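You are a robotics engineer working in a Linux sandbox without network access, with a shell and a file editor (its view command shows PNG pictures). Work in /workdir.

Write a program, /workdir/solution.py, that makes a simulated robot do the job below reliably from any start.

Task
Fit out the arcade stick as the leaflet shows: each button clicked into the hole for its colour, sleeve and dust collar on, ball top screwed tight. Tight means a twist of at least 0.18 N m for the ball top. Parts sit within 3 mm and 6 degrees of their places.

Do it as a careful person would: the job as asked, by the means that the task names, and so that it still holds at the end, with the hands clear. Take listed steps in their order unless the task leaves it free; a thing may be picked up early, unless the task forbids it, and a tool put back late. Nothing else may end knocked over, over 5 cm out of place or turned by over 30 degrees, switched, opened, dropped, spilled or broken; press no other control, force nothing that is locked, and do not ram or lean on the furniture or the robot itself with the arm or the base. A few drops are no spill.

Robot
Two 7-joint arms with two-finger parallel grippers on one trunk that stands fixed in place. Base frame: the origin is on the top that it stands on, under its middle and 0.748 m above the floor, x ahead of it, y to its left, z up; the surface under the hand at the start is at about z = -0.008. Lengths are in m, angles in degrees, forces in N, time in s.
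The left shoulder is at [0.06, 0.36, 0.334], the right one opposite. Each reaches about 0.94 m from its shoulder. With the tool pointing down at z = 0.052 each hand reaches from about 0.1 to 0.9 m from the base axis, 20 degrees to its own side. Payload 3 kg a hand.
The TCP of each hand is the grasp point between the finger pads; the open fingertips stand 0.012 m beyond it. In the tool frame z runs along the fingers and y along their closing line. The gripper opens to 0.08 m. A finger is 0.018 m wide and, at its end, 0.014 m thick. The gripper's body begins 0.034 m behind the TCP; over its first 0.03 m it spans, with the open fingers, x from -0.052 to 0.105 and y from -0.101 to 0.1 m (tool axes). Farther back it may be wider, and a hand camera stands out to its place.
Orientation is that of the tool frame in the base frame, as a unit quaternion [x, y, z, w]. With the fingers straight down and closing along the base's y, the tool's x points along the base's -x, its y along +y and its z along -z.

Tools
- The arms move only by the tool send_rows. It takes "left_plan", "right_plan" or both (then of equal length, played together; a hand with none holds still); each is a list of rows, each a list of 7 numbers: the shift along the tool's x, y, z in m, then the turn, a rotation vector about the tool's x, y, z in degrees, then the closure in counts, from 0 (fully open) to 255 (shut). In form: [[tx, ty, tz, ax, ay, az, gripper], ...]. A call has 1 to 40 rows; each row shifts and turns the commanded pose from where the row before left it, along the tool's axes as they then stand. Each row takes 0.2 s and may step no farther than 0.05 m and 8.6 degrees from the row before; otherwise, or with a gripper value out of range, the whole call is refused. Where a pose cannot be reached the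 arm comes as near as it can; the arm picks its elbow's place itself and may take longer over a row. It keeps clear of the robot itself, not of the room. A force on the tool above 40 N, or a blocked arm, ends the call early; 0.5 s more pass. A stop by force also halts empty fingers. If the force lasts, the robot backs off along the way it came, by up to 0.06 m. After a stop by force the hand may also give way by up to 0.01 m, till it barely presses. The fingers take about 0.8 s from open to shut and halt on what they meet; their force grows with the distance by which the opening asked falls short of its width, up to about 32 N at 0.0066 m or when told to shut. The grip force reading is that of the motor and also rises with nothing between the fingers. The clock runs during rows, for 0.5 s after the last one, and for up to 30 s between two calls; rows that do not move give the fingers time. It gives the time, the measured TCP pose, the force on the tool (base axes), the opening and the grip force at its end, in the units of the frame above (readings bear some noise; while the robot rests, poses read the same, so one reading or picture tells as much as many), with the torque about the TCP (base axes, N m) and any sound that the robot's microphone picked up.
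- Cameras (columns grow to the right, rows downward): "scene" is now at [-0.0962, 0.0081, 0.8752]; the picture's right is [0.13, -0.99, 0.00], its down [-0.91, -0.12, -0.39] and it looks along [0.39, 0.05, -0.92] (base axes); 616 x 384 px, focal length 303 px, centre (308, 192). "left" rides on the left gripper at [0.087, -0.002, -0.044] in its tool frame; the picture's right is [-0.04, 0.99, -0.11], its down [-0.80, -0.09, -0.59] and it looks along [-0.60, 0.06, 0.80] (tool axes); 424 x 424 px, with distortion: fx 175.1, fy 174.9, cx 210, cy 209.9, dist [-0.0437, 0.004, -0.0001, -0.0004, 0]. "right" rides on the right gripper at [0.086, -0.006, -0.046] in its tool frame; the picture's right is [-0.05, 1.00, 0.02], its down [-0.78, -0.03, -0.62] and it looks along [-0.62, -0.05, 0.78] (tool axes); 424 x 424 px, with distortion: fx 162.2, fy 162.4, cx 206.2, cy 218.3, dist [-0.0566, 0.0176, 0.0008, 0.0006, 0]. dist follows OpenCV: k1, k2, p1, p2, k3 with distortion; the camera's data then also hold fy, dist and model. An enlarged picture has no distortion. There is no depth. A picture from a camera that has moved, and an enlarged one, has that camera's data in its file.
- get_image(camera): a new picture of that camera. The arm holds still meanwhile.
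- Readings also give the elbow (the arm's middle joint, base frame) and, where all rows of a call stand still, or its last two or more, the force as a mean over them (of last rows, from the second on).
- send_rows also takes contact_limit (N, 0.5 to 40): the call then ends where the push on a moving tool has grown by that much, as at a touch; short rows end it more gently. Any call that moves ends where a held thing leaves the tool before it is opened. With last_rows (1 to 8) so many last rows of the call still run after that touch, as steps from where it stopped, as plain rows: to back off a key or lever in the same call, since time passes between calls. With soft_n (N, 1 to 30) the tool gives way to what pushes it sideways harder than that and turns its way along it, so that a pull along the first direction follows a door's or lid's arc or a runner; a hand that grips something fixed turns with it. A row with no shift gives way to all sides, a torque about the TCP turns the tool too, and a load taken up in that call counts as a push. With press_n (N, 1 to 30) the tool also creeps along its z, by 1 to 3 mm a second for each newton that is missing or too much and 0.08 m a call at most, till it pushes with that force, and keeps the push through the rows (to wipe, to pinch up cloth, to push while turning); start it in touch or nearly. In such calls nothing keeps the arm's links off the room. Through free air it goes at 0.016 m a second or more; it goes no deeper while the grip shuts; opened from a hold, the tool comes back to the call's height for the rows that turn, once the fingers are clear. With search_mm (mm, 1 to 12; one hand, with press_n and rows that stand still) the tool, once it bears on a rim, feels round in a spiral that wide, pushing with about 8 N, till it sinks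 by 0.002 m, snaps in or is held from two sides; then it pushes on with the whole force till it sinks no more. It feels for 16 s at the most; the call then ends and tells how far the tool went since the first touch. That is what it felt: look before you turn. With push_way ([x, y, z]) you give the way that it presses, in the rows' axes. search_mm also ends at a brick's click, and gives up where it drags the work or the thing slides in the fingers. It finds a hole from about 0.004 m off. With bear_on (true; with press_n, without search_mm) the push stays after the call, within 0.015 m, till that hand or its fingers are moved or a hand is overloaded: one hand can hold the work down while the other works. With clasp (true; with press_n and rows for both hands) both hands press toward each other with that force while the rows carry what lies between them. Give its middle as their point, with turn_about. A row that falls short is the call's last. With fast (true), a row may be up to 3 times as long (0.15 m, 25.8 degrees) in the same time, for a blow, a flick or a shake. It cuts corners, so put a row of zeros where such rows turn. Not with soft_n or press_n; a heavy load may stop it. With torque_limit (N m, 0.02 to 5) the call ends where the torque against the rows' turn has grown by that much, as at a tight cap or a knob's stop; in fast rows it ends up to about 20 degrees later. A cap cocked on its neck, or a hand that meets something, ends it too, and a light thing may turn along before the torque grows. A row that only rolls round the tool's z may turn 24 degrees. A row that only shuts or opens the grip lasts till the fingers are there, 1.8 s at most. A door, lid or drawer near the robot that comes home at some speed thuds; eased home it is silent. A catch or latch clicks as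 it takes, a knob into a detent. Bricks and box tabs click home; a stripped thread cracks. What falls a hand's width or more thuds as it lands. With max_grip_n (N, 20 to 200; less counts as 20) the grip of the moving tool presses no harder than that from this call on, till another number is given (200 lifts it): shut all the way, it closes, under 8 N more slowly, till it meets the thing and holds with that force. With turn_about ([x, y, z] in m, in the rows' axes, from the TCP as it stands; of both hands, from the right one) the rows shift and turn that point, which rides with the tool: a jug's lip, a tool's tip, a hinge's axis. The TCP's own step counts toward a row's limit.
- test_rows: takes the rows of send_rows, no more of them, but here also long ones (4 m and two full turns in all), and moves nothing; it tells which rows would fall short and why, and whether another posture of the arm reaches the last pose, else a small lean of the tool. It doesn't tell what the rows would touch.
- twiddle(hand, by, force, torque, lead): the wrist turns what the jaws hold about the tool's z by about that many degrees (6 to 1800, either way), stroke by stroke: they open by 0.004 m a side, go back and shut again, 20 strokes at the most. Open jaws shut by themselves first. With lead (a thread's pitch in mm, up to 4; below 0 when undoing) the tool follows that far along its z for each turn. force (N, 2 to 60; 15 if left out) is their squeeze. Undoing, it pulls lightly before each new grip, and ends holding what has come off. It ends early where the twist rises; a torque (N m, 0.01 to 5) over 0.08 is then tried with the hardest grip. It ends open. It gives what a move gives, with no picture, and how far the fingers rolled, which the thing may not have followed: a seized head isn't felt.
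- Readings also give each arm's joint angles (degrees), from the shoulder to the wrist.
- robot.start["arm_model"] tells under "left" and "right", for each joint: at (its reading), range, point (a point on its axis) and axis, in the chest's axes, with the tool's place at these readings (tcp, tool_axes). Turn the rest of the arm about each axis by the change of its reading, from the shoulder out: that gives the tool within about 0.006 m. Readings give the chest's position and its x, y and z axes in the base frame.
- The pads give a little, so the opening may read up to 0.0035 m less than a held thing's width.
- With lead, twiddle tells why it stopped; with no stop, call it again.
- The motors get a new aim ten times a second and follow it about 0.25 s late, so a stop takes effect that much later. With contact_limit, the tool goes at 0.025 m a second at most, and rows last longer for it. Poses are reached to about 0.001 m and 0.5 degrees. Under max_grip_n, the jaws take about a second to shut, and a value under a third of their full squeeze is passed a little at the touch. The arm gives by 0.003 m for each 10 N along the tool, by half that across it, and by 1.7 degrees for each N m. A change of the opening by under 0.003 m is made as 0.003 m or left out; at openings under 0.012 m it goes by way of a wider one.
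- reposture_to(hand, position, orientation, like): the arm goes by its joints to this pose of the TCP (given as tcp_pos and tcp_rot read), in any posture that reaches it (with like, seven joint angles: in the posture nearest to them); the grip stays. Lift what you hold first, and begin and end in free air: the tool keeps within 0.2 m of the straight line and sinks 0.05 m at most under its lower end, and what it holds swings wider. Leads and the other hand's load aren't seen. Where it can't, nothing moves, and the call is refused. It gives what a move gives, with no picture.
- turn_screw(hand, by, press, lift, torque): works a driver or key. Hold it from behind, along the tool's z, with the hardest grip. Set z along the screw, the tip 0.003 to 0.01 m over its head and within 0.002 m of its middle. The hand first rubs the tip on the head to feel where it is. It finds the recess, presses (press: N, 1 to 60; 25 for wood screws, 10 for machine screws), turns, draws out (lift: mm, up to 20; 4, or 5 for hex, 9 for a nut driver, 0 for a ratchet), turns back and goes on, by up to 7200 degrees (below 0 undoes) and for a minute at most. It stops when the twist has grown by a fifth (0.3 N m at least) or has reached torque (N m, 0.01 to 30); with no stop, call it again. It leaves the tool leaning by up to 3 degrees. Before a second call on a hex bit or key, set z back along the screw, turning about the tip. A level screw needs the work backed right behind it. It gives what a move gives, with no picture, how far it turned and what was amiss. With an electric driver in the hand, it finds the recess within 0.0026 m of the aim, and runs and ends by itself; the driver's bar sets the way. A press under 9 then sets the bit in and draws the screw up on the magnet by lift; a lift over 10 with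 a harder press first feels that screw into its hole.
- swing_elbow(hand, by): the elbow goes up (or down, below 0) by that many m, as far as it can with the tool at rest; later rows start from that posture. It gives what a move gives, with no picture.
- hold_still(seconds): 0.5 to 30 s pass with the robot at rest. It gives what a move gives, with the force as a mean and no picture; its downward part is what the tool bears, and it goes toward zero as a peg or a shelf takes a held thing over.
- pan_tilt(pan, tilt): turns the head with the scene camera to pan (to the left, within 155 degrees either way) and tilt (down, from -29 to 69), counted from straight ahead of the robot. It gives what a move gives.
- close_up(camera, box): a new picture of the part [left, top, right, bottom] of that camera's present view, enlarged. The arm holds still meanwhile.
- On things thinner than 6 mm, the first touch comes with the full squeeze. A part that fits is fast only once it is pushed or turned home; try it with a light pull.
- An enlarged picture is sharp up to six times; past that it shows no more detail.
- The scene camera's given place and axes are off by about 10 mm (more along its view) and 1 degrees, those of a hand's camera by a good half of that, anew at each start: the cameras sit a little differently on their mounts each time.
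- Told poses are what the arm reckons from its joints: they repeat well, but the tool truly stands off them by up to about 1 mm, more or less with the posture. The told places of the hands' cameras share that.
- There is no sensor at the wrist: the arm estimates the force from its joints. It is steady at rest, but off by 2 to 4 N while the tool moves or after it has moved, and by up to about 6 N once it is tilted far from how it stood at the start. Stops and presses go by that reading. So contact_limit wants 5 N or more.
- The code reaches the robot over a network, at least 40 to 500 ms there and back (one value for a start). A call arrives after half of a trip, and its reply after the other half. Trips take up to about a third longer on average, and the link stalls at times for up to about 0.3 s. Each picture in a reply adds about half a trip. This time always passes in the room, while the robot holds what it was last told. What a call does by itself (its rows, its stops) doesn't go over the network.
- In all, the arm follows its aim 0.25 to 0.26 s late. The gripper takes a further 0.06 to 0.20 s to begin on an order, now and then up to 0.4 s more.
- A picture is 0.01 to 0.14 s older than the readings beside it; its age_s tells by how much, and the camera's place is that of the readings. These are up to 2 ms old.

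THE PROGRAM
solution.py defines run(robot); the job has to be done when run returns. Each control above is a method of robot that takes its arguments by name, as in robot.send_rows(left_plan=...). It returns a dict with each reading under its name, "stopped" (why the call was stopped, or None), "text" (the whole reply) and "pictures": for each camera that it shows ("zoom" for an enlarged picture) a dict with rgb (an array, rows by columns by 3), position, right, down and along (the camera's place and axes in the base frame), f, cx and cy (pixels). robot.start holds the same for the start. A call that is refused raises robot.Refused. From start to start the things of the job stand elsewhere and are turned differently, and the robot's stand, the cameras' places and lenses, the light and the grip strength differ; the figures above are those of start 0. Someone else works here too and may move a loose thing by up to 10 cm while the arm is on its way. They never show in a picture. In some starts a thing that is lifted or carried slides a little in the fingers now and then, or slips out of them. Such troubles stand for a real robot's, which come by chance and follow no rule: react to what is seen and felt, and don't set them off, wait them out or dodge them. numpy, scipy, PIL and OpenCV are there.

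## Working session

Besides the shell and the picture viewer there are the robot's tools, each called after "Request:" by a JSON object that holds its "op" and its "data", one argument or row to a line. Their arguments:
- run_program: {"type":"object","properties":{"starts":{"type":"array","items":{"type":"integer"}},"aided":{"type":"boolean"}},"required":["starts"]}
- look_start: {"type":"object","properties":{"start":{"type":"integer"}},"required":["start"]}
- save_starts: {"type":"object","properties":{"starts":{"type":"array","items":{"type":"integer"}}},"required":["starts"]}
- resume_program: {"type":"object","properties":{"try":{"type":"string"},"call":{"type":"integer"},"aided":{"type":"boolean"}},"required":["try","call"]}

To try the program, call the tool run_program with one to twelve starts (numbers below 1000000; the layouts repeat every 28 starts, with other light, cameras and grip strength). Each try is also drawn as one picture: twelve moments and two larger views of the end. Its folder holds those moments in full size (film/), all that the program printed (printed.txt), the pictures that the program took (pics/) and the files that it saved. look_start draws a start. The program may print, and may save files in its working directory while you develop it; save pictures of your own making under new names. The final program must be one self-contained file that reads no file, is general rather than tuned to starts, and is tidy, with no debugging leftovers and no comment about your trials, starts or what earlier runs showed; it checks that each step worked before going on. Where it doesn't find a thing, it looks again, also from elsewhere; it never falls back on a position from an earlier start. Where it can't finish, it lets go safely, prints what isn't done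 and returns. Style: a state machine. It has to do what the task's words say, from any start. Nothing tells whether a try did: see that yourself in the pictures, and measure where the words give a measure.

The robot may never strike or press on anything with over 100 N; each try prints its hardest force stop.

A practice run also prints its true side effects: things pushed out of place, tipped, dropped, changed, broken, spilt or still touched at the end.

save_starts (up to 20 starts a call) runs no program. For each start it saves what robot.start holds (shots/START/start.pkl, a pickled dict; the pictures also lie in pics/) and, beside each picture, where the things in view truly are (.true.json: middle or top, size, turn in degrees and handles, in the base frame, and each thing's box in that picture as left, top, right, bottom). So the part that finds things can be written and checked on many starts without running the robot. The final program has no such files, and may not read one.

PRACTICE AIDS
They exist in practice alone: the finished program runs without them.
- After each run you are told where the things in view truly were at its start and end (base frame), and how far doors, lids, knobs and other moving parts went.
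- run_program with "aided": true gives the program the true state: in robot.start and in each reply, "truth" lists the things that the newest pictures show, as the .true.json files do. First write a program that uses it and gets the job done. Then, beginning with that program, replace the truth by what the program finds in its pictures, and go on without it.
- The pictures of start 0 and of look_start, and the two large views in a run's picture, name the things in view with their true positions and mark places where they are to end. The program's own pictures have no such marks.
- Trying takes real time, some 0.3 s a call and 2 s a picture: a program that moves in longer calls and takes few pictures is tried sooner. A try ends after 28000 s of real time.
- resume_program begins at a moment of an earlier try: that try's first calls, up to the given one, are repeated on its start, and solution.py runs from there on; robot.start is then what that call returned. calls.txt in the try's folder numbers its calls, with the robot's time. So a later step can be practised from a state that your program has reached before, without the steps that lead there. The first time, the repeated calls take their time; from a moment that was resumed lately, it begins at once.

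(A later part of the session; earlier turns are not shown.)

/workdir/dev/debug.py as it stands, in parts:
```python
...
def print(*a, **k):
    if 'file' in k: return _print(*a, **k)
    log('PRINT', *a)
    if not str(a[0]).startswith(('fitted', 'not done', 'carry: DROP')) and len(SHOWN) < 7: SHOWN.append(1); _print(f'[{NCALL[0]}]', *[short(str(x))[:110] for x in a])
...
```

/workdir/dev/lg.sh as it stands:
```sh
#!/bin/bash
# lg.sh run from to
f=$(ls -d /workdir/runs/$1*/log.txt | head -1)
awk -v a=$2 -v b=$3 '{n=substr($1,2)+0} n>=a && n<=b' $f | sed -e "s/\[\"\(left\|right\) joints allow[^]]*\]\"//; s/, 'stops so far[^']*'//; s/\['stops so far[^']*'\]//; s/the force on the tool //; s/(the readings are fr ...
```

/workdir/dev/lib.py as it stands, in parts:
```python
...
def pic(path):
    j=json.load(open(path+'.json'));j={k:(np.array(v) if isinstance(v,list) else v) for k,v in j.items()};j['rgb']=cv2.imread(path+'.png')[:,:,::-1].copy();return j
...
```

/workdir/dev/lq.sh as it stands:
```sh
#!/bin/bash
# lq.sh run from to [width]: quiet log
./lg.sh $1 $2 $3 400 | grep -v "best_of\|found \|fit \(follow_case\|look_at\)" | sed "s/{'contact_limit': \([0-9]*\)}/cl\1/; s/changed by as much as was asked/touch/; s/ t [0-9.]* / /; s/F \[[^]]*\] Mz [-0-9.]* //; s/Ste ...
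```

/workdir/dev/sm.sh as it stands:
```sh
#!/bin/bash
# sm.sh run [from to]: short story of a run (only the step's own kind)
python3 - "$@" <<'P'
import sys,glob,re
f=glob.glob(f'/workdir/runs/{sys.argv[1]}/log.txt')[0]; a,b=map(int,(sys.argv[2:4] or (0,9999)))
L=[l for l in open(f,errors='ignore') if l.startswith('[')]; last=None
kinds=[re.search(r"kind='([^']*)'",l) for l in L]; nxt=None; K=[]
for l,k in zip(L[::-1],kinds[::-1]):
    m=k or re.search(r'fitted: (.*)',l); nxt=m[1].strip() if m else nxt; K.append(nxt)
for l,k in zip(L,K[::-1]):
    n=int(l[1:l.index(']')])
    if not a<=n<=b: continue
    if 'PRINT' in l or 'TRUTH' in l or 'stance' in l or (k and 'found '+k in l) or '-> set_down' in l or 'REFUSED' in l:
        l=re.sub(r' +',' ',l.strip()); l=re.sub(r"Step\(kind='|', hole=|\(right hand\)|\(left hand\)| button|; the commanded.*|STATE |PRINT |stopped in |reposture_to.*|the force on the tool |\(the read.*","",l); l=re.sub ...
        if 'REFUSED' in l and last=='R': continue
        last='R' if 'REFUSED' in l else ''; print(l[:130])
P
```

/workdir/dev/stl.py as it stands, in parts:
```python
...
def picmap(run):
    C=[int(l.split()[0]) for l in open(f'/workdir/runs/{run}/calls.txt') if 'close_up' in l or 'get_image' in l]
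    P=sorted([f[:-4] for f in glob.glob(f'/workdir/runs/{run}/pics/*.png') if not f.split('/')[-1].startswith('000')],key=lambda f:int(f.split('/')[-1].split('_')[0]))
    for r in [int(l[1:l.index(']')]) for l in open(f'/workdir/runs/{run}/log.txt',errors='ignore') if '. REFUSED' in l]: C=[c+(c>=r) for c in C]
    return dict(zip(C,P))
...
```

```bash
cd /workdir/dev && ls ../runs/046_start250022 | head -20; ls ../runs/046_start250022/pics | sed -n 55,90p | tr '\n' ' '; cat src/60_room.py src/70_plan.py; cat stl.py
```

```text
calls.txt
film
film.png
log.txt
pics
printed.txt
rec.pkl
solution.py
state_110.pkl
state_123.pkl
state_152.pkl
state_163.pkl
state_192.pkl
state_203.pkl
state_229.pkl
state_234.pkl
state_237.pkl
state_262.pkl
state_264.pkl
state_271.pkl
090_zoom.json 090_zoom.png 098_zoom.json 098_zoom.png 101_zoom.json 101_zoom.png 102_zoom.json 102_zoom.png 105_zoom.json 105_zoom.png 114_zoom.json 114_zoom.png 142_zoom.json 142_zoom.png 149_zoom.json 149_zoom.png 152_zoom.json 152_zoom.png 153_zoom.json 153_zoom.png 155_zoom.json 155_zoom.png 162_zoom.json 162_zoom.png 186_zoom.json 186_zoom.png 193_zoom.json 193_zoom.png 199_zoom.json 199_zoom.png 200_zoom.json 200_zoom.png 202_zoom.json 202_zoom.png 207_zoom.json 207_zoom.png # ---------------------------------------------------------------- the room

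SELF_DISTANCE = 0.01
BEHIND = -0.05


def box(low, high, origin=np.zeros(3), axes=np.eye(3), corner=0.0, pad=0.0):
    """A solid between two corners in a frame, its upright edges rounded and its faces padded."""
    low, high = np.array(low, float), np.array(high, float)
    return np.concatenate([origin + axes @ (low + high) / 2, axes.ravel(), (high - low) / 2, [corner, pad]])


def post(foot, radius, height, axes=np.eye(3), pad=0.0):
    return box((-radius, -radius, 0), (radius, radius, height), foot, axes, radius, pad)


def bulk(part, pad=0.0):
    return post(part.foot, part.radius, part.height, part.axes, pad)


def distances(points, solids):
    """Signed distances (..., solids) from points to solids."""
    solids = np.array(solids, np.float32)
    axes, half, corner = solids[:, 3:12].reshape(-1, 3, 3), solids[:, 12:15], solids[:, 15]
    flat = np.reshape(points, (-1, 3)).astype(np.float32)
    x, y, z = (np.abs(flat @ axes[..., i].T - dot(solids[:, :3], axes[..., i])) - half[:, i] for i in range(3))

    def beyond(a, b):
        return np.sqrt(np.maximum(a, 0) ** 2 + np.maximum(b, 0) ** 2) + np.minimum(np.maximum(a, b), 0)

    gaps = beyond(beyond(x + corner, y + corner) - corner, z) - solids[:, 16]
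    return gaps.reshape(*np.shape(points)[:-1], len(solids))


def trunk(shoulders, guarded):
    """The robot's mast and the pedestals of its arms; guarded adds the distance that the robot keeps from these."""
    solids = [post(-0.02 * UP, 0.055, 0.07), post(0.05 * UP, 0.042, 0.03),
              box((-0.04, -0.025, 0.08), (0.071, 0.025, 0.1), corner=0.008), post(0.1 * UP, 0.022, 0.9, spin([0, 1, 0], -0.22))]
    for shoulder in shoulders:
        foot = shoulder * (1, 1, 0)
        solids += [box((-0.104, -0.102, -0.02), (0.104, 0.102, -0.002), foot),
                   box((-0.155, -0.092, -0.02), (0.075, 0.092, 0.02), foot, corner=0.045, pad=0.011 * guarded),
                   box((-0.14, -0.072, 0), (0.07, 0.072, 0.1), foot, corner=0.065, pad=0.022 * guarded),
                   post(foot, 0.058, 0.2, pad=0.014 * guarded)]
    return solids


class Room:
    """What is known of the things round the robot; doubt is how far their places may be off."""

    def __init__(self, shoulders):
        self.trunks = {guarded: trunk(shoulders, guarded) for guarded in (False, True)}
        self.case = self.card = self.corner = self.other_mat = None
        self.parts = []
        self.on_shaft = []
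        self.wanted = Counter()
        self.ball_axes = np.eye(3)
        self.doubt = 0.03

    @property
    def table(self):
        return self.case.position[2] - self.case.scale * CASE_HEIGHT

    def support(self, point):
        return self.case.position[2] if self.case.covers(point) else self.table

    def foreign(self, point):
        """Whether a point lies behind the mast or well within the other job's mat."""
        if self.other_mat is None or point[0] < BEHIND:
            return point[0] < BEHIND
        return cv2.pointPolygonTest(self.other_mat.astype(np.float32), point[:2].tolist(), True) > 0.015

    def seat(self, kind, hole=None):
        """A part as it is to end."""
        if hole is None:
            foot = SHAFT + UP * (SHAFT_SHOULDER if KINDS[kind][0] is BALL else 0)
        else:
            foot = HOLES[hole] - BUTTON_BODY * UP
        return Part(kind, self.case.scale, self.case.place(foot + UP * KINDS[kind][0].height / 2))

    def furniture(self, guarded=False):
        """The trunk, the walls, the sill, the leaflet and the other job, which gets the more room the farther in."""
        (foot, axes, width), (corner, square) = self.card, self.corner
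        solids = [box((-2, 0, -1), (1, 1, 2), corner, square, pad=0.012 + self.doubt),
                  box((0, -2, -1), (1, 0, 2), corner, square, pad=self.doubt),
                  box((-0.055, -2, 0.06), (1, 0, 2), corner, square, pad=self.doubt),
                  box((0, -width / 2, -0.02), (0.12, width / 2, CARD_HEIGHT * width), foot, axes, pad=0.006 + self.doubt)]
        if self.other_mat is not None:
            mat = square @ [*(self.other_mat @ square[:2, :2]).max(0), self.table]
            solids += [box((-0.3, -1, -0.1), (0, -inset, height), mat, square)
                       for inset, height in ((0.025, 0.005), (0.09, 0.025), (0.16, 0.1))]
            solids.append(box((-0.04, -1, -0.1), (0.3, -0.14, 0.3), mat, square, pad=self.doubt))
        return self.trunks[guarded] + solids

    def case_solid(self):
        case, half = self.case, self.case.scale * CASE_HALF
        return box((*-half, -0.1), (*half, 0), case.position, case.axes, case.scale * CASE_CORNER, self.doubt)

    def work(self, without=None):
        """The top, the case with what is on it, and the loose parts."""
        case, k, pad = self.case, self.case.scale, self.doubt
        solids = [box((-2, -2, -1), (2, 2, self.table), pad=pad), self.case_solid(),
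                  post(case.place(SHAFT), k * SHAFT_RADIUS, k * SHAFT_HEIGHT, pad=pad)]
        for hole in case.fitted:
            solids += [post(case.place(HOLES[hole]), k * radius, k * (height - BUTTON_BODY))
                       for radius, height in BUTTON.rings[[4, 7]]]
        parts = self.parts + [self.seat(kind) for kind in self.on_shaft]
        return solids + [bulk(part, 0.002 + pad) for part in parts if part is not without]

    def in_sight(self, eye, points, more=()):
        """Whether neither the furniture nor more solids stand between an eye and the points."""
        shares = np.linspace(0, 1, 48)[:-1] ** 2 * 0.85
        along = points[..., None, :] + (eye - points)[..., None, :] * shares[:, None]
        return distances(along, [*self.furniture(), *more]).min((-1, -2)) > 0

    def hidden_share(self, eye, part):
        """How much of a loose part the furniture and the case hide from an eye."""
        ring = np.array([*part.position[:2], self.support(part.position) + 0.007]) + circle(0.012, 6)
        return 1 - self.in_sight(eye, ring, [self.case_solid()]).mean()
# ---------------------------------------------------------------- planning

Stance = namedtuple("Stance", "cost arm opening pitch rotation low high joints")
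RETREATS = [(0, 0, 0.04), (0, 0, 0.12), (0, 0, 0.22), (0.08, 0, 0.04), (0.2, 0, 0.12)]
LEAST_GAP = 0.0015
LOADED_ROLL = 28
LEVERS = np.array([0.7, 0.7, 0.5, 0.5, 0.25, 0.25, 0.12])


def stance_cost(stance):
    return stance.cost


class Planner:
    """Clear poses and ways for one arm among the solids of the room, as they stand now."""

    def __init__(self, arm, room, opening, without=None):
        self.arm, self.chain, self.room, self.opening = arm, arm.chain, room, opening
        other = next(other for other in arm.rig.arms if other is not arm)
        self.solids = room.furniture(guarded=True) + room.work(without) + other.solids(other.parking())
        self.hand = hand_spheres(opening)
        self.loaded = self.hand
        if arm.held:
            self.loaded = np.vstack([self.hand, [*arm.held.position, np.hypot(arm.held.radius, arm.held.height / 2)]])

    def hand_gaps(self, spheres, position, rotation):
        """Gaps (..., solids) between the hand and each solid."""
        centres = position[..., None, :] + spheres[:, :3] @ rotation.swapaxes(-1, -2)
        return (distances(centres, self.solids) - spheres[:, 3:]).min(-2)

    def arm_gaps(self, joints):
        """Gaps of the links to each solid, of wrist and hand to the own upper arm, and to refused postures."""
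        position, rotation, centres = self.chain.forward(joints)
        link, radius = self.chain.ball_link, self.chain.ball_radius
        to_room = (distances(centres[:, link > 1], self.solids) - radius[link > 1, None]).min(1)
        palm = position[:, None] + np.array([(0, -0.07, -0.065), (0, 0.07, -0.065), (0.075, 0, -0.068)]) @ rotation.swapaxes(1, 2)
        outer, reach = np.hstack([centres[:, link > 3], palm]), np.r_[radius[link > 3], [0.04] * 3]
        to_self = norm(outer[:, :, None] - centres[:, None, link < 3]) - reach[:, None] - radius[link < 3]
        to_refused = np.radians(np.abs(joints[:, None] - self.arm.refused)) @ LEVERS - 0.08
        return np.column_stack([to_room, to_self.min((1, 2)), to_refused])

    def strain(self, joints):
        """Cost of postures for nearness to joint ends and solids; infinite where too near."""
        margin, gap = self.chain.margin(joints), self.arm_gaps(joints).min(1)
        cost = 2 * np.exp(-margin / 12).sum(1) + 4 * np.exp(-gap / 0.02) + np.maximum(joints[:, 3] - 155, 0) / 5
        cost += 0.4 * norm(joints[:, [2, 4]] / 90) ** 2 + 8 * np.exp(-self.chain.dexterity(joints) / 0.02)
        return np.where((margin.min(1) > 3) & (gap > 0.008), cost, np.inf)

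    def stance(self, pitch, rotation, low, highs, watched=None):
        """The best posture for going straight from one of highs to low and back, or None.

        The hand camera should see the watched part from up there.
        """
        if self.hand_gaps(self.hand, low, rotation).min() < LEAST_GAP or self.arm.fell_short(low, rotation):
            return None
        ways = [(high, self.hand_gaps(self.hand, np.linspace(low, high, 7), rotation).min(0)) for high in highs]
        ways = [(high, gaps) for high, gaps in ways if gaps.min() >= LEAST_GAP]
        lower = self.chain.postures(low, rotation, 6.0) if ways else []
        strain = self.strain(lower) if len(lower) else np.empty(0)
        best = [index for index in np.argsort(strain)[:8] if np.isfinite(strain[index])]
        found = []
        for high, gaps in ways if best else []:
            upper, miss = self.chain.follow(lower[best], high, rotation, 3)
            total = (strain[best] + self.strain(upper)) / 2 + (np.abs(upper - lower[best]).max(1) / 30) ** 4
            total += np.abs(upper - self.arm.joints) @ LEVERS / 300 + np.where(miss < 0.001, 0, np.inf)
            total += (pitch / 20) ** 2 + 3 * np.exp(-gaps / 0.006).sum() + 15 * norm((high - low)[:2])
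            if watched:
                hidden = self.room.hidden_share(high + rotation @ self.arm.eye, watched)
                total += 8 * hidden + 15 * (hidden > 0.5)
            if np.isfinite(total.min()):
                found.append(Stance(total.min(), self.arm, self.opening, pitch, rotation, low, high, upper[total.argmin()]))
        return min(found, key=stance_cost, default=None)

    def gaps(self, joints):
        """All gaps (postures, ...) of the arm, the hand and what it holds."""
        return np.hstack([self.arm_gaps(joints), self.hand_gaps(self.loaded, *self.chain.forward(joints)[:2])])

    def is_clear(self, joints):
        """Whether a run of postures keeps its distance from each thing, or at least what its ends have."""
        gaps = self.gaps(joints)
        return np.all(gaps > np.minimum(0.012, gaps[[0, -1]].min(0) - 0.003))

    def slide(self, joints, poses):
        """The postures along straight moves through poses, or None if the way isn't clear."""
        run = [joints]
        for position, rotation in poses:
            start, axes, _ = self.chain.forward(run[-1])
            turn = Rotation.from_matrix(axes.T @ rotation).as_rotvec()
            for share in np.linspace(0, 1, 2 + int(max(norm(position - start) / 0.012, norm(turn) / 0.1)))[1:]:
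                joints, miss = self.chain.follow(run[-1], start + share * (position - start),
                                                 axes @ Rotation.from_rotvec(share * turn).as_matrix(), 1)
                if miss > 0.001 or self.chain.margin(joints).min() < 3 or np.abs(joints - run[-1]).max() > 10:
                    return None
                run.append(joints)
        run = np.array(run)
        return run if np.isfinite(self.strain(run[-1:])) and self.is_clear(run) else None

    def free_turn(self, joints, pivot, most):
        """How many of so many degrees the hand can turn, clockwise about the upright line through a pivot."""
        run, angles = [joints], np.linspace(0, most, 2 + int(abs(most) / 6))
        position, rotation, _ = self.chain.forward(joints)
        for turn in spin(UP, -np.radians(angles[1:])):
            run.append(self.chain.follow(run[-1], pivot + turn @ (position - pivot), turn @ rotation, 1)[0])
        run = np.array(run)
        gap = np.hstack([self.arm_gaps(run), self.hand_gaps(self.hand, *self.chain.forward(run)[:2])]).min(1)
        margin, dexterity = self.chain.margin(run).min(1), self.chain.dexterity(run)
        free = (gap > min(0.01, gap[0] - 0.001)) & (margin > min(8, margin[0] - 1)) & (dexterity > min(0.04, 0.85 * dexterity[0]))
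        free[1:] &= np.abs(np.diff(run, axis=0)).max(1) < 12
        return angles[np.cumprod(free).sum() - 1]

    def route(self, start, goal):
        """Postures that lead clear from start to goal, each a short way from the one before."""
        def between(a, b, step):
            rolls = abs(b[4] - a[4]) / LOADED_ROLL if self.arm.held else 0
            return np.linspace(a, b, 2 + int(max(np.radians(np.abs(b - a)) @ LEVERS / step, rolls)))

        nodes = [start, goal, self.arm.parking()]
        for joints, retreat in itertools.product((start, goal), RETREATS):
            position, rotation, _ = self.chain.forward(joints)
            nodes.append(self.chain.follow(joints, position + retreat, rotation)[0])
        dice = np.random.default_rng(0)
        mixes = dice.dirichlet(np.full(len(nodes), 0.25), 300) @ nodes
        extra = np.concatenate([nodes[2:] + self.arm.visited, mixes + dice.normal(size=mixes.shape) * dice.uniform(0, 30, (300, 1))])
        extra = extra[self.chain.margin(extra).min(1) > 5]
        gaps = self.gaps(np.concatenate([nodes[:2], extra]))
        roomy = np.all(gaps[2:] > np.minimum(0.025, gaps[:2].min(0) + 0.005), axis=1)
        nodes = np.concatenate([nodes[:2], extra[roomy]])
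        lengths = norm((nodes[:, None] - nodes) * LEVERS) + 10
        checked = set()
        for _ in range(300):
            _, previous = dijkstra(lengths, indices=1, return_predecessors=True)
            way = [0]
            while way[-1] > 1 or way[-1] == 0:
                way.append(previous[way[-1]])
            if way[-1] != 1:
                break
            for a, b in zip(way, way[1:]):
                if (a, b) not in checked and not self.is_clear(between(nodes[a], nodes[b], 0.02)):
                    lengths[a, b] = lengths[b, a] = np.inf
                    lengths[max(a, b)] *= 1.1 if max(a, b) > 1 else 1
                    break
                checked.add((a, b))
            else:
                return [joints for a, b in zip(way, way[1:]) for joints in between(nodes[a], nodes[b], 1.0)[1:]]
        raise Refusal("no clear way was found for the arm")

    def viewpoint(self, point, yaw, pitch, distance, slant):
        """A posture, as near as can be to the one asked, from which the hand camera sees a point.

        slant is the angle between the fingers and the line of sight.
        """
        screens, patch = [self.room.case_solid()], point + np.vstack([circle(0.02, 6), 0 * UP])
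        patch = patch[distances(patch, self.room.furniture() + screens).min(1) > 0.004]
        changes = itertools.product(range(-150, 181, 30), (0, -15, 15, -30, -45), (0, 0.06, 0.14, 0.26, 0.4))
        for turn, lean, back in sorted(changes, key=lambda c: abs(c[0]) / 60 + abs(c[1]) / 10 + c[2] / 0.05):
            rotation = tool_down(yaw + turn, pitch + lean)
            eye = point - rotation @ spin([0, 1, 0], -np.radians(slant)) @ UP * (distance + back)
            position = eye - rotation @ self.arm.eye
            if self.hand_gaps(self.hand, position, rotation).min() > 0.015 and self.room.in_sight(eye, patch, screens).all():
                stance = self.stance(0, rotation, position, [position])
                if stance and stance.cost < 5:
                    return stance.joints
        return None
from lib import *
import lib,io
class Un(pickle.Unpickler):
    def persistent_load(s,n): return vars(lib).get(n)
def state(run,call=None):
    fs=sorted(glob.glob(f'/workdir/runs/{run}/state_*.pkl'),key=lambda f:int(f.split('_')[-1][:-4]))
    f=[x for x in fs if call is None or int(x.split('_')[-1][:-4])<=call]
    j=Un(open(f[0] if call is None else f[-1],'rb')).load()[0]; r=j.room
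    r.trunks=Room([a.chain.shoulder for a in j.arms]).trunks
    if not hasattr(r,'corner'): R=spin(UP,r.wall[1]); r.corner=r.wall[0]+.38*R[:,0],R; r.ball_axes=np.eye(3)
    return j
@functools.cache
def picmap(run):
    C=[int(l.split()[0]) for l in open(f'/workdir/runs/{run}/calls.txt') if 'close_up' in l or 'get_image' in l]
    P=sorted([f[:-4] for f in glob.glob(f'/workdir/runs/{run}/pics/*.png') if not f.split('/')[-1].startswith('000')],key=lambda f:int(f.split('/')[-1].split('_')[0]))
    for r in [int(l[1:l.index(']')]) for l in open(f'/workdir/runs/{run}/log.txt',errors='ignore') if '. REFUSED' in l]: C=[c+(c>=r) for c in C]
    return dict(zip(C,P))
def getview(run,call,j=None):
    j=j or state(run,call); M=picmap(run); p=pic(M[call])
    if p['rgb'].shape[1]>500: return View(stitch([pic(M[c]) for c in range(call-8,call+1)]),j.rig.scene_fix)
    side=[l for l in open(f'/workdir/runs/{run}/log.txt',errors='ignore') if ('. send' in l or '. repo' in l) and int(l[1:l.index(']')])<call][-1].split()[3]
    return View(p,j.arms[side=='r'].fix)
import re
def getfingers(run,call,j,v):
    if v.size[0]>500: return ()
    l=[l for l in open(f'/workdir/runs/{run}/log.txt',errors='ignore') if ('. send' in l or '. repo' in l) and int(l[1:l.index(']')])<call][-1]
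    a=j.arms[l.split()[3]=='r']; K=('right','down','along'); R=np.stack([v.picture[k] for k in K],1)@np.stack([a.mount[k] for k in K])
    j.rig.readings=dict(j.rig.readings,**{a.name+'_tcp_rot':Rotation.from_matrix(R).as_quat(),a.name+'_tcp_pos':v.picture['position']-R@a.eye,a.name+'_opening':float(l.split(' op ')[1].split()[0])})
    return a.fingers()
def sightings(run,least=5):
    for l in open(f'/workdir/runs/{run}/log.txt',errors='ignore'):
        m=re.match(r'\[(\d+)\] +found (.*?) \[(.*?)\] tilt (\S+) s (\S+) err \[(.*?)\] truetilt (\d+)',l)
        if m and int(m[7])>=least:
            p,e=(np.array(m[i].split(),float)/1e3 for i in(3,6))
            if norm(e)<.015: yield int(m[1]),m[2],p-e,int(m[7])
        if l.startswith('[') and int(l[1:l.index(']')])>3000: break
def crop(v,P,label,body=None,hiders=(),r=.03,n=280):
    u=v.project(P); s=r/v.pixel_size(P); k=n/2/s; A=np.array([[k,0,n/2-u[0]*k],[0,k,n/2-u[1]*k]])
    im=cv2.warpAffine((255*(v.picture['rgb']/255.)**.6).astype(np.uint8),A,(n,n),flags=cv2.INTER_CUBIC); cv2.putText(im,label,(3,14),0,.5,(255,255,0))
    for Q,N,look in outline(v,body,hiders)[0] if body else []:
        for q in v.project(Q): cv2.circle(im,tuple(np.round((A@[*q,1])*16).astype(int).tolist()),12,(0,255,255),-1,cv2.LINE_AA,4)
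    return im
```

```bash
cd /workdir/dev && cat > t_x.py <<'E'
from stl import *
run='046_start250022'
M=picmap(run); print([ (c,M[c].split('/')[-1]) for c in M if 235<c<310])
ims=[]
for c in (243,271,277):
    im=pic(M[c])['rgb']; ims.append(cv2.resize(im,(500,500)))
cv2.imwrite('t.png',np.hstack(ims)[...,::-1])
E
python3 t_x.py; cat src/40_shapes.py | head -75; grep -n "hand_spheres" -A22 src/65_arm.py | head -60
```

```text
[(243, '279_zoom'), (253, '290_scene'), (254, '291_zoom'), (255, '292_zoom'), (256, '293_zoom'), (257, '294_zoom'), (258, '295_zoom'), (259, '296_zoom'), (260, '297_zoom'), (261, '298_zoom'), (262, '299_zoom'), (271, '309_zoom'), (277, '315_zoom'), (288, '327_scene'), (289, '328_zoom'), (290, '329_zoom'), (291, '330_zoom'), (292, '331_zoom'), (293, '332_zoom'), (294, '333_zoom'), (295, '334_zoom'), (296, '335_zoom'), (297, '336_zoom'), (308, '347_zoom'), (309, '348_zoom')]
# ---------------------------------------------------------------- the kit
# Sizes are nominal; the kit's scale is measured on the case.

HUES = {"red": 357.0, "yellow": 42.0, "green": 130.0, "blue": 219.0, "purple": 271.0}
COLOURS = ("red", "yellow", "green", "blue")

CASE_HALF = np.array([0.145, 0.088])
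CASE_HEIGHT = 0.05
CASE_CORNER = 0.014
HOLE_RADIUS = 0.015
FAR_ROW = np.array([(-0.0018, 0.0188, 0), (0.037, 0.0316, 0), (0.077, 0.0316, 0), (0.1148, 0.0206, 0)])
HOLES = np.concatenate([FAR_ROW, FAR_ROW + (-0.005, -0.042, 0)])
STRIPE = np.array([(x, y, 0) for x in (-0.1175, 0.028) for y in (-0.0663, -0.0609)])
SHAFT = np.array([-0.088, 0.0, 0.0])
SHAFT_RADIUS = 0.0045
SHAFT_SHOULDER = 0.026
SHAFT_HEIGHT = 0.034
THREAD_LENGTH = SHAFT_HEIGHT - SHAFT_SHOULDER
THREAD_LEAD = 0.001
BUTTON_BODY = 0.018
PLUNGER_WIDTH = 0.024
PLUNGER_MIDDLE = 0.0234
UNCLICKED = 0.0013
BALL_CENTRE = 0.0153


def circle(radius, count=48):
    angle = (np.arange(count) + 0.5) * 2 * np.pi / count
    return radius * np.stack([np.cos(angle), np.sin(angle), 0 * angle], 1)


class Shape:
    """A body of revolution, made of convex pieces that are given as rings (radius, height).

    rims are the sharp rings on its end faces, rests the tilts other than upright that it can lie at;
    width is the jaws' gap when it is held, and grips are the TCP's heights, the firmest first.
    """

    def __init__(self, pieces, rims, rests, width, grips):
        self.rims, self.rests, self.width, self.grips = rims, rests, width, grips
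        self.rings = np.concatenate(pieces)
        self.radius, self.height = self.rings.max(0)
        self.pieces = [np.concatenate([circle(r) + h * UP for r, h in piece]) for piece in pieces]


BUTTON = Shape([[(0.0131, 0), (0.0147, 0.0024), (0.0147, BUTTON_BODY)],
                [(0.0166, BUTTON_BODY), (0.0166, 0.0202), (0.0153, 0.0212)],
                [(0.012, 0.0212), (0.012, 0.0258), (0.006, 0.0273)]],
               rims=[(0.012, 0.0258), (0.0131, 0)], rests=[83.5, 180], width=0.0332, grips=(0.0253, 0.0283, 0.0338))
SLEEVE = Shape([[(0.0068, 0), (0.0068, 0.0256)]],
               rims=[(0.0049, 0), (0.0049, 0.0256)], rests=[90], width=0.0136, grips=(0.0235, 0.027, 0.031))
COLLAR = Shape([[(0.019, 0), (0.019, 0.002)], [(0.0108, 0.002), (0.0108, 0.011)]],
               rims=[(0.0072, 0), (0.0072, 0.011), (0.0108, 0.011)], rests=[180], width=0.0216, grips=(0.016, 0.018, 0.019))
BALL = Shape([[(0.0175 * np.sin(a), BALL_CENTRE - 0.0175 * np.cos(a)) for a in np.linspace(0.507, 3.1, 24)]],
             rims=[(0.0033, 0)], rests=[], width=0.035, grips=(0.019, 0.023))
KINDS = {**{f"{colour} button": (BUTTON, colour) for colour in COLOURS},
         "sleeve": (SLEEVE, "dark"), "collar": (COLLAR, "dark"), "ball top": (BALL, "purple")}


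class Part:
    """A loose part; its frame has z along the axis and the origin in the middle."""

    least_share = 0.55

    def __init__(self, kind, scale, position, axes=np.eye(3)):
        self.kind, self.scale, self.position, self.axes = kind, scale, np.array(position), axes
        self.shape, self.look = KINDS[kind]
        self.radius, self.height = scale * self.shape.radius, scale * self.shape.height
        self.score = 0.0

    @property
    def axis(self):
        return self.axes[:, 2]

    @property
34:def hand_spheres(opening):
35-    """Spheres that cover the gripper and its camera, in the tool frame."""
36-    finger = FINGER + (0, opening / 2, 0, 0)
37-    return np.concatenate([PALM, HAND_CAMERA, finger, finger * (1, -1, 1, 1)])
38-
39-
40-class Rig:
41-    """The robot with its latest readings and its scene camera."""
42-
43-    def __init__(self, robot):
44-        self.robot, self.readings = robot, robot.start
45-        self.arms = [Arm(self, "left"), Arm(self, "right")]
46-        self.scene_fix = np.zeros(6)
47-        self.heard_snap = False
48-
49-    def act(self, tool, **arguments):
50-        try:
51-            self.readings = getattr(self.robot, tool)(**arguments)
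52-        except self.robot.Refused as refusal:
53-            raise Refusal(f"{tool} was refused: {refusal}") from None
54-        self.heard_snap |= any(line.startswith("heard") and "snap" in line for line in self.readings["text"].splitlines())
55-        return self.readings
56-
```

View /workdir/dev/t.png

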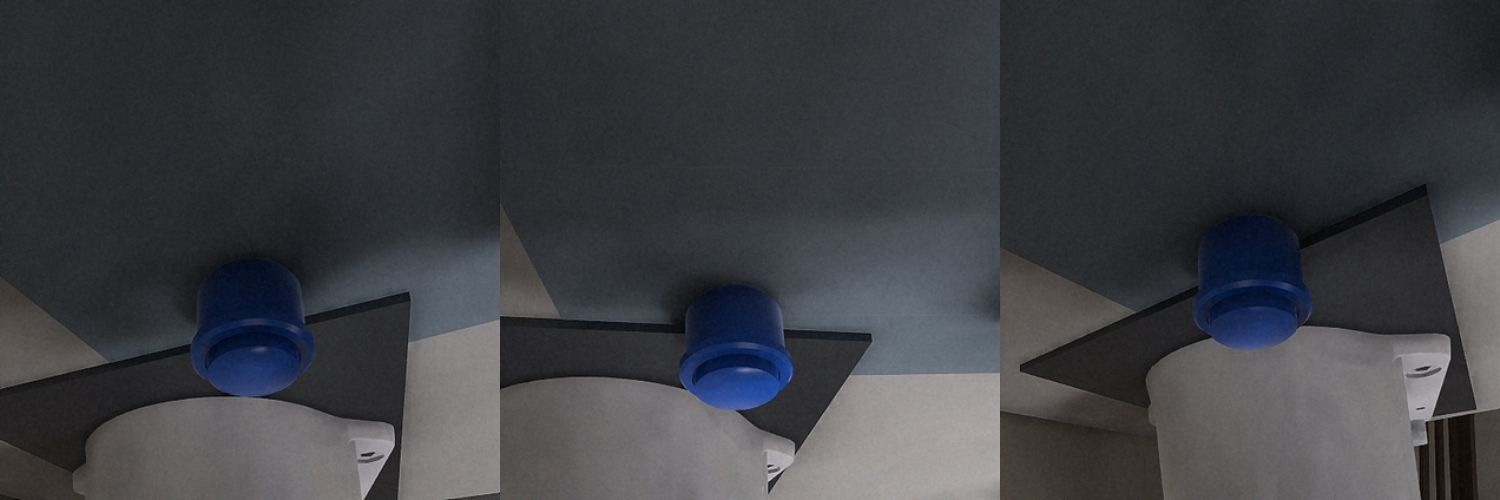

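```bash
cd /workdir/dev && cp -r src /tmp/src_ctx9a && cat ed.py resume.sh build.sh && grep -n "TRUTH" ../runs/046_start250022/log.txt | cut -c1-220 | head -5; grep -h "grips" src/*.py | cut -c1-160
```

```text
import re
class F:
    def __init__(s,n):
        import glob; s.p=glob.glob(f'/workdir/dev/src/{n}*.py')[0] if n[0].isdigit() else n; s.s=open(s.p).read()
    def __enter__(s): return s
    def __exit__(s,t,*a):
        if t is None: open(s.p,'w').write(s.s)
    def sub(s,a,b):
        assert s.s.count(a)==1,(s.s.count(a),a); s.s=s.s.replace(a,b)
    def method(s,name,new):
        a=s.s.index(f"    def {name}(self"); m=re.search(r"\n(    (def |# ---|@)|\n(def|class) |\Z)",s.s[a+10:]); b=a+10+m.start()
        s.s=s.s[:a]+new.strip('\n')+"\n"+s.s[b:] if new else s.s[:a]+s.s[b+1:]
    def func(s,name,new):
        a=s.s.index(f"def {name}(") if s.s.startswith(f"def {name}(") else s.s.index(f"\ndef {name}(")+1; m=re.search(r"\n\n\n|\n*\Z",s.s[a:]); b=a+m.start()
        s.s=s.s[:a]+new.strip('\n')+s.s[b:] if new else s.s[:a]+s.s[b+3:]
#!/bin/bash
# resume.sh run call [extra]: builds a debug solution that goes on from a dumped state
cd /workdir/dev; f=$(ls ../runs/$1*/state_$2.pkl | head -1)
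python3 -c "
import base64,zlib,sys
print('STATE=',base64.b64encode(zlib.compress(open('$f','rb').read())))" > /tmp/state.py
shift; shift; ./build.sh debug /tmp/state.py "$@"
#!/bin/bash
# build.sh [debug|extra files...] : cat src/*.py (+ extras) into solution.py
cd /workdir/dev
python - "$@" <<'P'
import glob,sys
s='\n\n\n'.join(open(f).read().strip('\n') for f in sorted(glob.glob('src/*.py')))+'\n'
for x in sys.argv[1:]: s+=open('debug.py' if x=='debug' else x).read()
compile(s,'solution.py','exec');open('../solution.py','w').write(s);print(s.count('\n'),'lines')
P
    width is the jaws' gap when it is held, and grips are the TCP's heights, the firmest first.
    def __init__(self, pieces, rims, rests, width, grips):
        self.rims, self.rests, self.width, self.grips = rims, rests, width, grips
               rims=[(0.012, 0.0258), (0.0131, 0)], rests=[83.5, 180], width=0.0332, grips=(0.0253, 0.0283, 0.0338))
               rims=[(0.0049, 0), (0.0049, 0.0256)], rests=[90], width=0.0136, grips=(0.0235, 0.027, 0.031))
               rims=[(0.0072, 0), (0.0072, 0.011), (0.0108, 0.011)], rests=[180], width=0.0216, grips=(0.016, 0.018, 0.019))
             rims=[(0.0033, 0)], rests=[], width=0.035, grips=(0.019, 0.023))
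    rise, back = part.scale * part.shape.grips[grip] - part.height / 2, 0.003 * grip * np.array([1, 1, 0])
            for grip in range(len(part.shape.grips) if cramped else 1)
        """Turns the open hand back, grips, and turns the ball top on till the stroke ends or it resists."""
```

```bash
cd /workdir/dev && ./sm.sh 046_start812023 395 700 | head -60; ./lq.sh 046_start812023 515 550 190
```

```text
[401] fitted: yellow
[407] stance sleeveNone) left cost 31 pitch 40 yaw -45 [ 57 222 18]
[416] found sleeve [ 58 222 7.3] tilt 0.0 s 0.99 err [-0.2 -0.9 0.3] truetilt 0
[426] stance sleeveNone) left cost 7.6 pitch 40 yaw 50 [137 571 72]
[435] fitted: sleeve
[436] stance collarNone) left cost 10 pitch 10 yaw -0 [489 419 11]
[441] found collar [489 419 -0.5] tilt 0.0 s 0.94 err [ 0.5 0. -0.5] truetilt 0
[449] carry: stopped : the held thing left the tool
[463] found collar [510 590 -0.4] tilt 0.0 s 0.95 err [ 1.1 -1. -0.4] truetilt 0
[464] stance collarNone) left cost 10 pitch 10 yaw 15 [510 590 11]
[468] found collar [509 590 -0.4] tilt 0.0 s 0.86 err [ 0.4 -0.3 -0.4] truetilt 0
[481] stance collarNone) left cost 8.9 pitch 10 yaw -10 [138 572 64]
[491] fitted: collar
[492] stance ball topNone) left cost 7.5 pitch 10 yaw -15 [430 297 13]
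[498] found ball top [431 298 11] tilt 0.0 s 1.00 err [-0.1 -0. 0.2] truetilt 0
[511] stance ball topNone) left cost 5.8 pitch 10 yaw -10 [138 571 101]
[526] screw: stopped : passed its limit at 43 N 
[545] screw: stopped : passed its limit at 49 N 
[672] fitted: ball top
[515] . send l 5 cl10 [138.5 571.6 106.9] op 0.0343 
[516] fit check_grip ball top [138.5 571.5 104.1] tilt 0.1 s 1.00 err [ 0.5 -0.5 0.1] truetilt 0 moved [ 0.1 -0.1 -0. ]
[516] fit check_grip ball top [138.5 571.5 104.1] tilt 0.3 s 0.97 err [ 0.5 -0.5 0.1] truetilt 0 moved [ 0.1 -0.1 -0. ]
[517] . send l 1 cl10 [138.7 571.5 103.8] op 0.0343 
[518] . send l 5 cl6 [139.1 571.8 100.2] op 0.0343 row 5 : touch 
[518] -> catch_thread cpu 0.4
[519] . send l 1 [139.1 571.8 100.2] op 0.034 
[520] . send l 5 {'torque_limit': 0.3} [139. 571.6 100.1] op 0.034 
[521] . send l 1 [139. 571.5 100.2] op 0.034 
[522] . send l 4 [138.4 570.9 100.3] op 0.034 
[523] . send l 4 [138.4 570.9 100.3] op 0.034 
[524] . send l 2 [138.4 570.9 100.2] op 0.0422 
[525] . send l 5 [138.5 572. 130.6] op 0.0422 
[525] -> screw cpu 0.0
[526] . repo l 0 [160.3 591.7 126.9] op 0.0422 [ 27 32 -98 158 -134 -29 57] stopped : passed its limit at 43 N ['stopped (left hand): passed its limit at 43 N ']
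[526] PRINT screw: stopped (left hand): passed its limit at 43 N 
[527] . send l 2 [160.4 591.8 126.8] op 0.0418 
[528] . send l 1 [160.2 591.8 130. ] op 0.0418 
[529] . repo l 0 [362.2 687. 125.9] op 0.0418 [ 20 18 -71 147 -98 1 43] 
[530] . repo l 0 [507.6 680.7 245.3] op 0.0418 [ 12 2 -44 136 -64 32 31] 
[531] . repo l 0 [543. 542.5 404.2] op 0.0418 [ 2 -13 -15 125 -29 63 18] 
[532] . repo l 0 [450. 279.6 550.4] op 0.0418 [ -8 -28 14 114 6 94 5] 
[542] -> screw cpu 1.2
[543] . repo l 0 [454.9 369.3 319.2] op 0.0418 [ 2 -4 -14 126 19 94 -5] 
[544] . repo l 0 [347.9 428.8 150.8] op 0.0418 [ 11 18 -41 138 31 94 -14] 
[545] . repo l 0 [231.2 489.8 101.9] op 0.0418 [ 21 36 -67 149 41 92 -21] stopped : passed its limit at 49 N ['stopped (left hand): passed its limit at 49 N ']
[545] PRINT screw: stopped (left hand): passed its limit at 49 N 
[546] . send l 2 [231.5 489.8 101.8] op 0.0418 
[547] . send l 3 [231.2 490.3 129.5] op 0.0418 
[548] . repo l 0 [353.1 436.2 180.3] op 0.0418 [ 17 13 -47 138 28 94 -11] 
[549] . repo l 0 [452.1 377.1 338. ] op 0.0418 [ 3 -8 -15 126 17 94 -3] 
[550] . repo l 0 [449.9 279.4 550.6] op 0.0418 [ -8 -28 14 114 6 94 5] 
```

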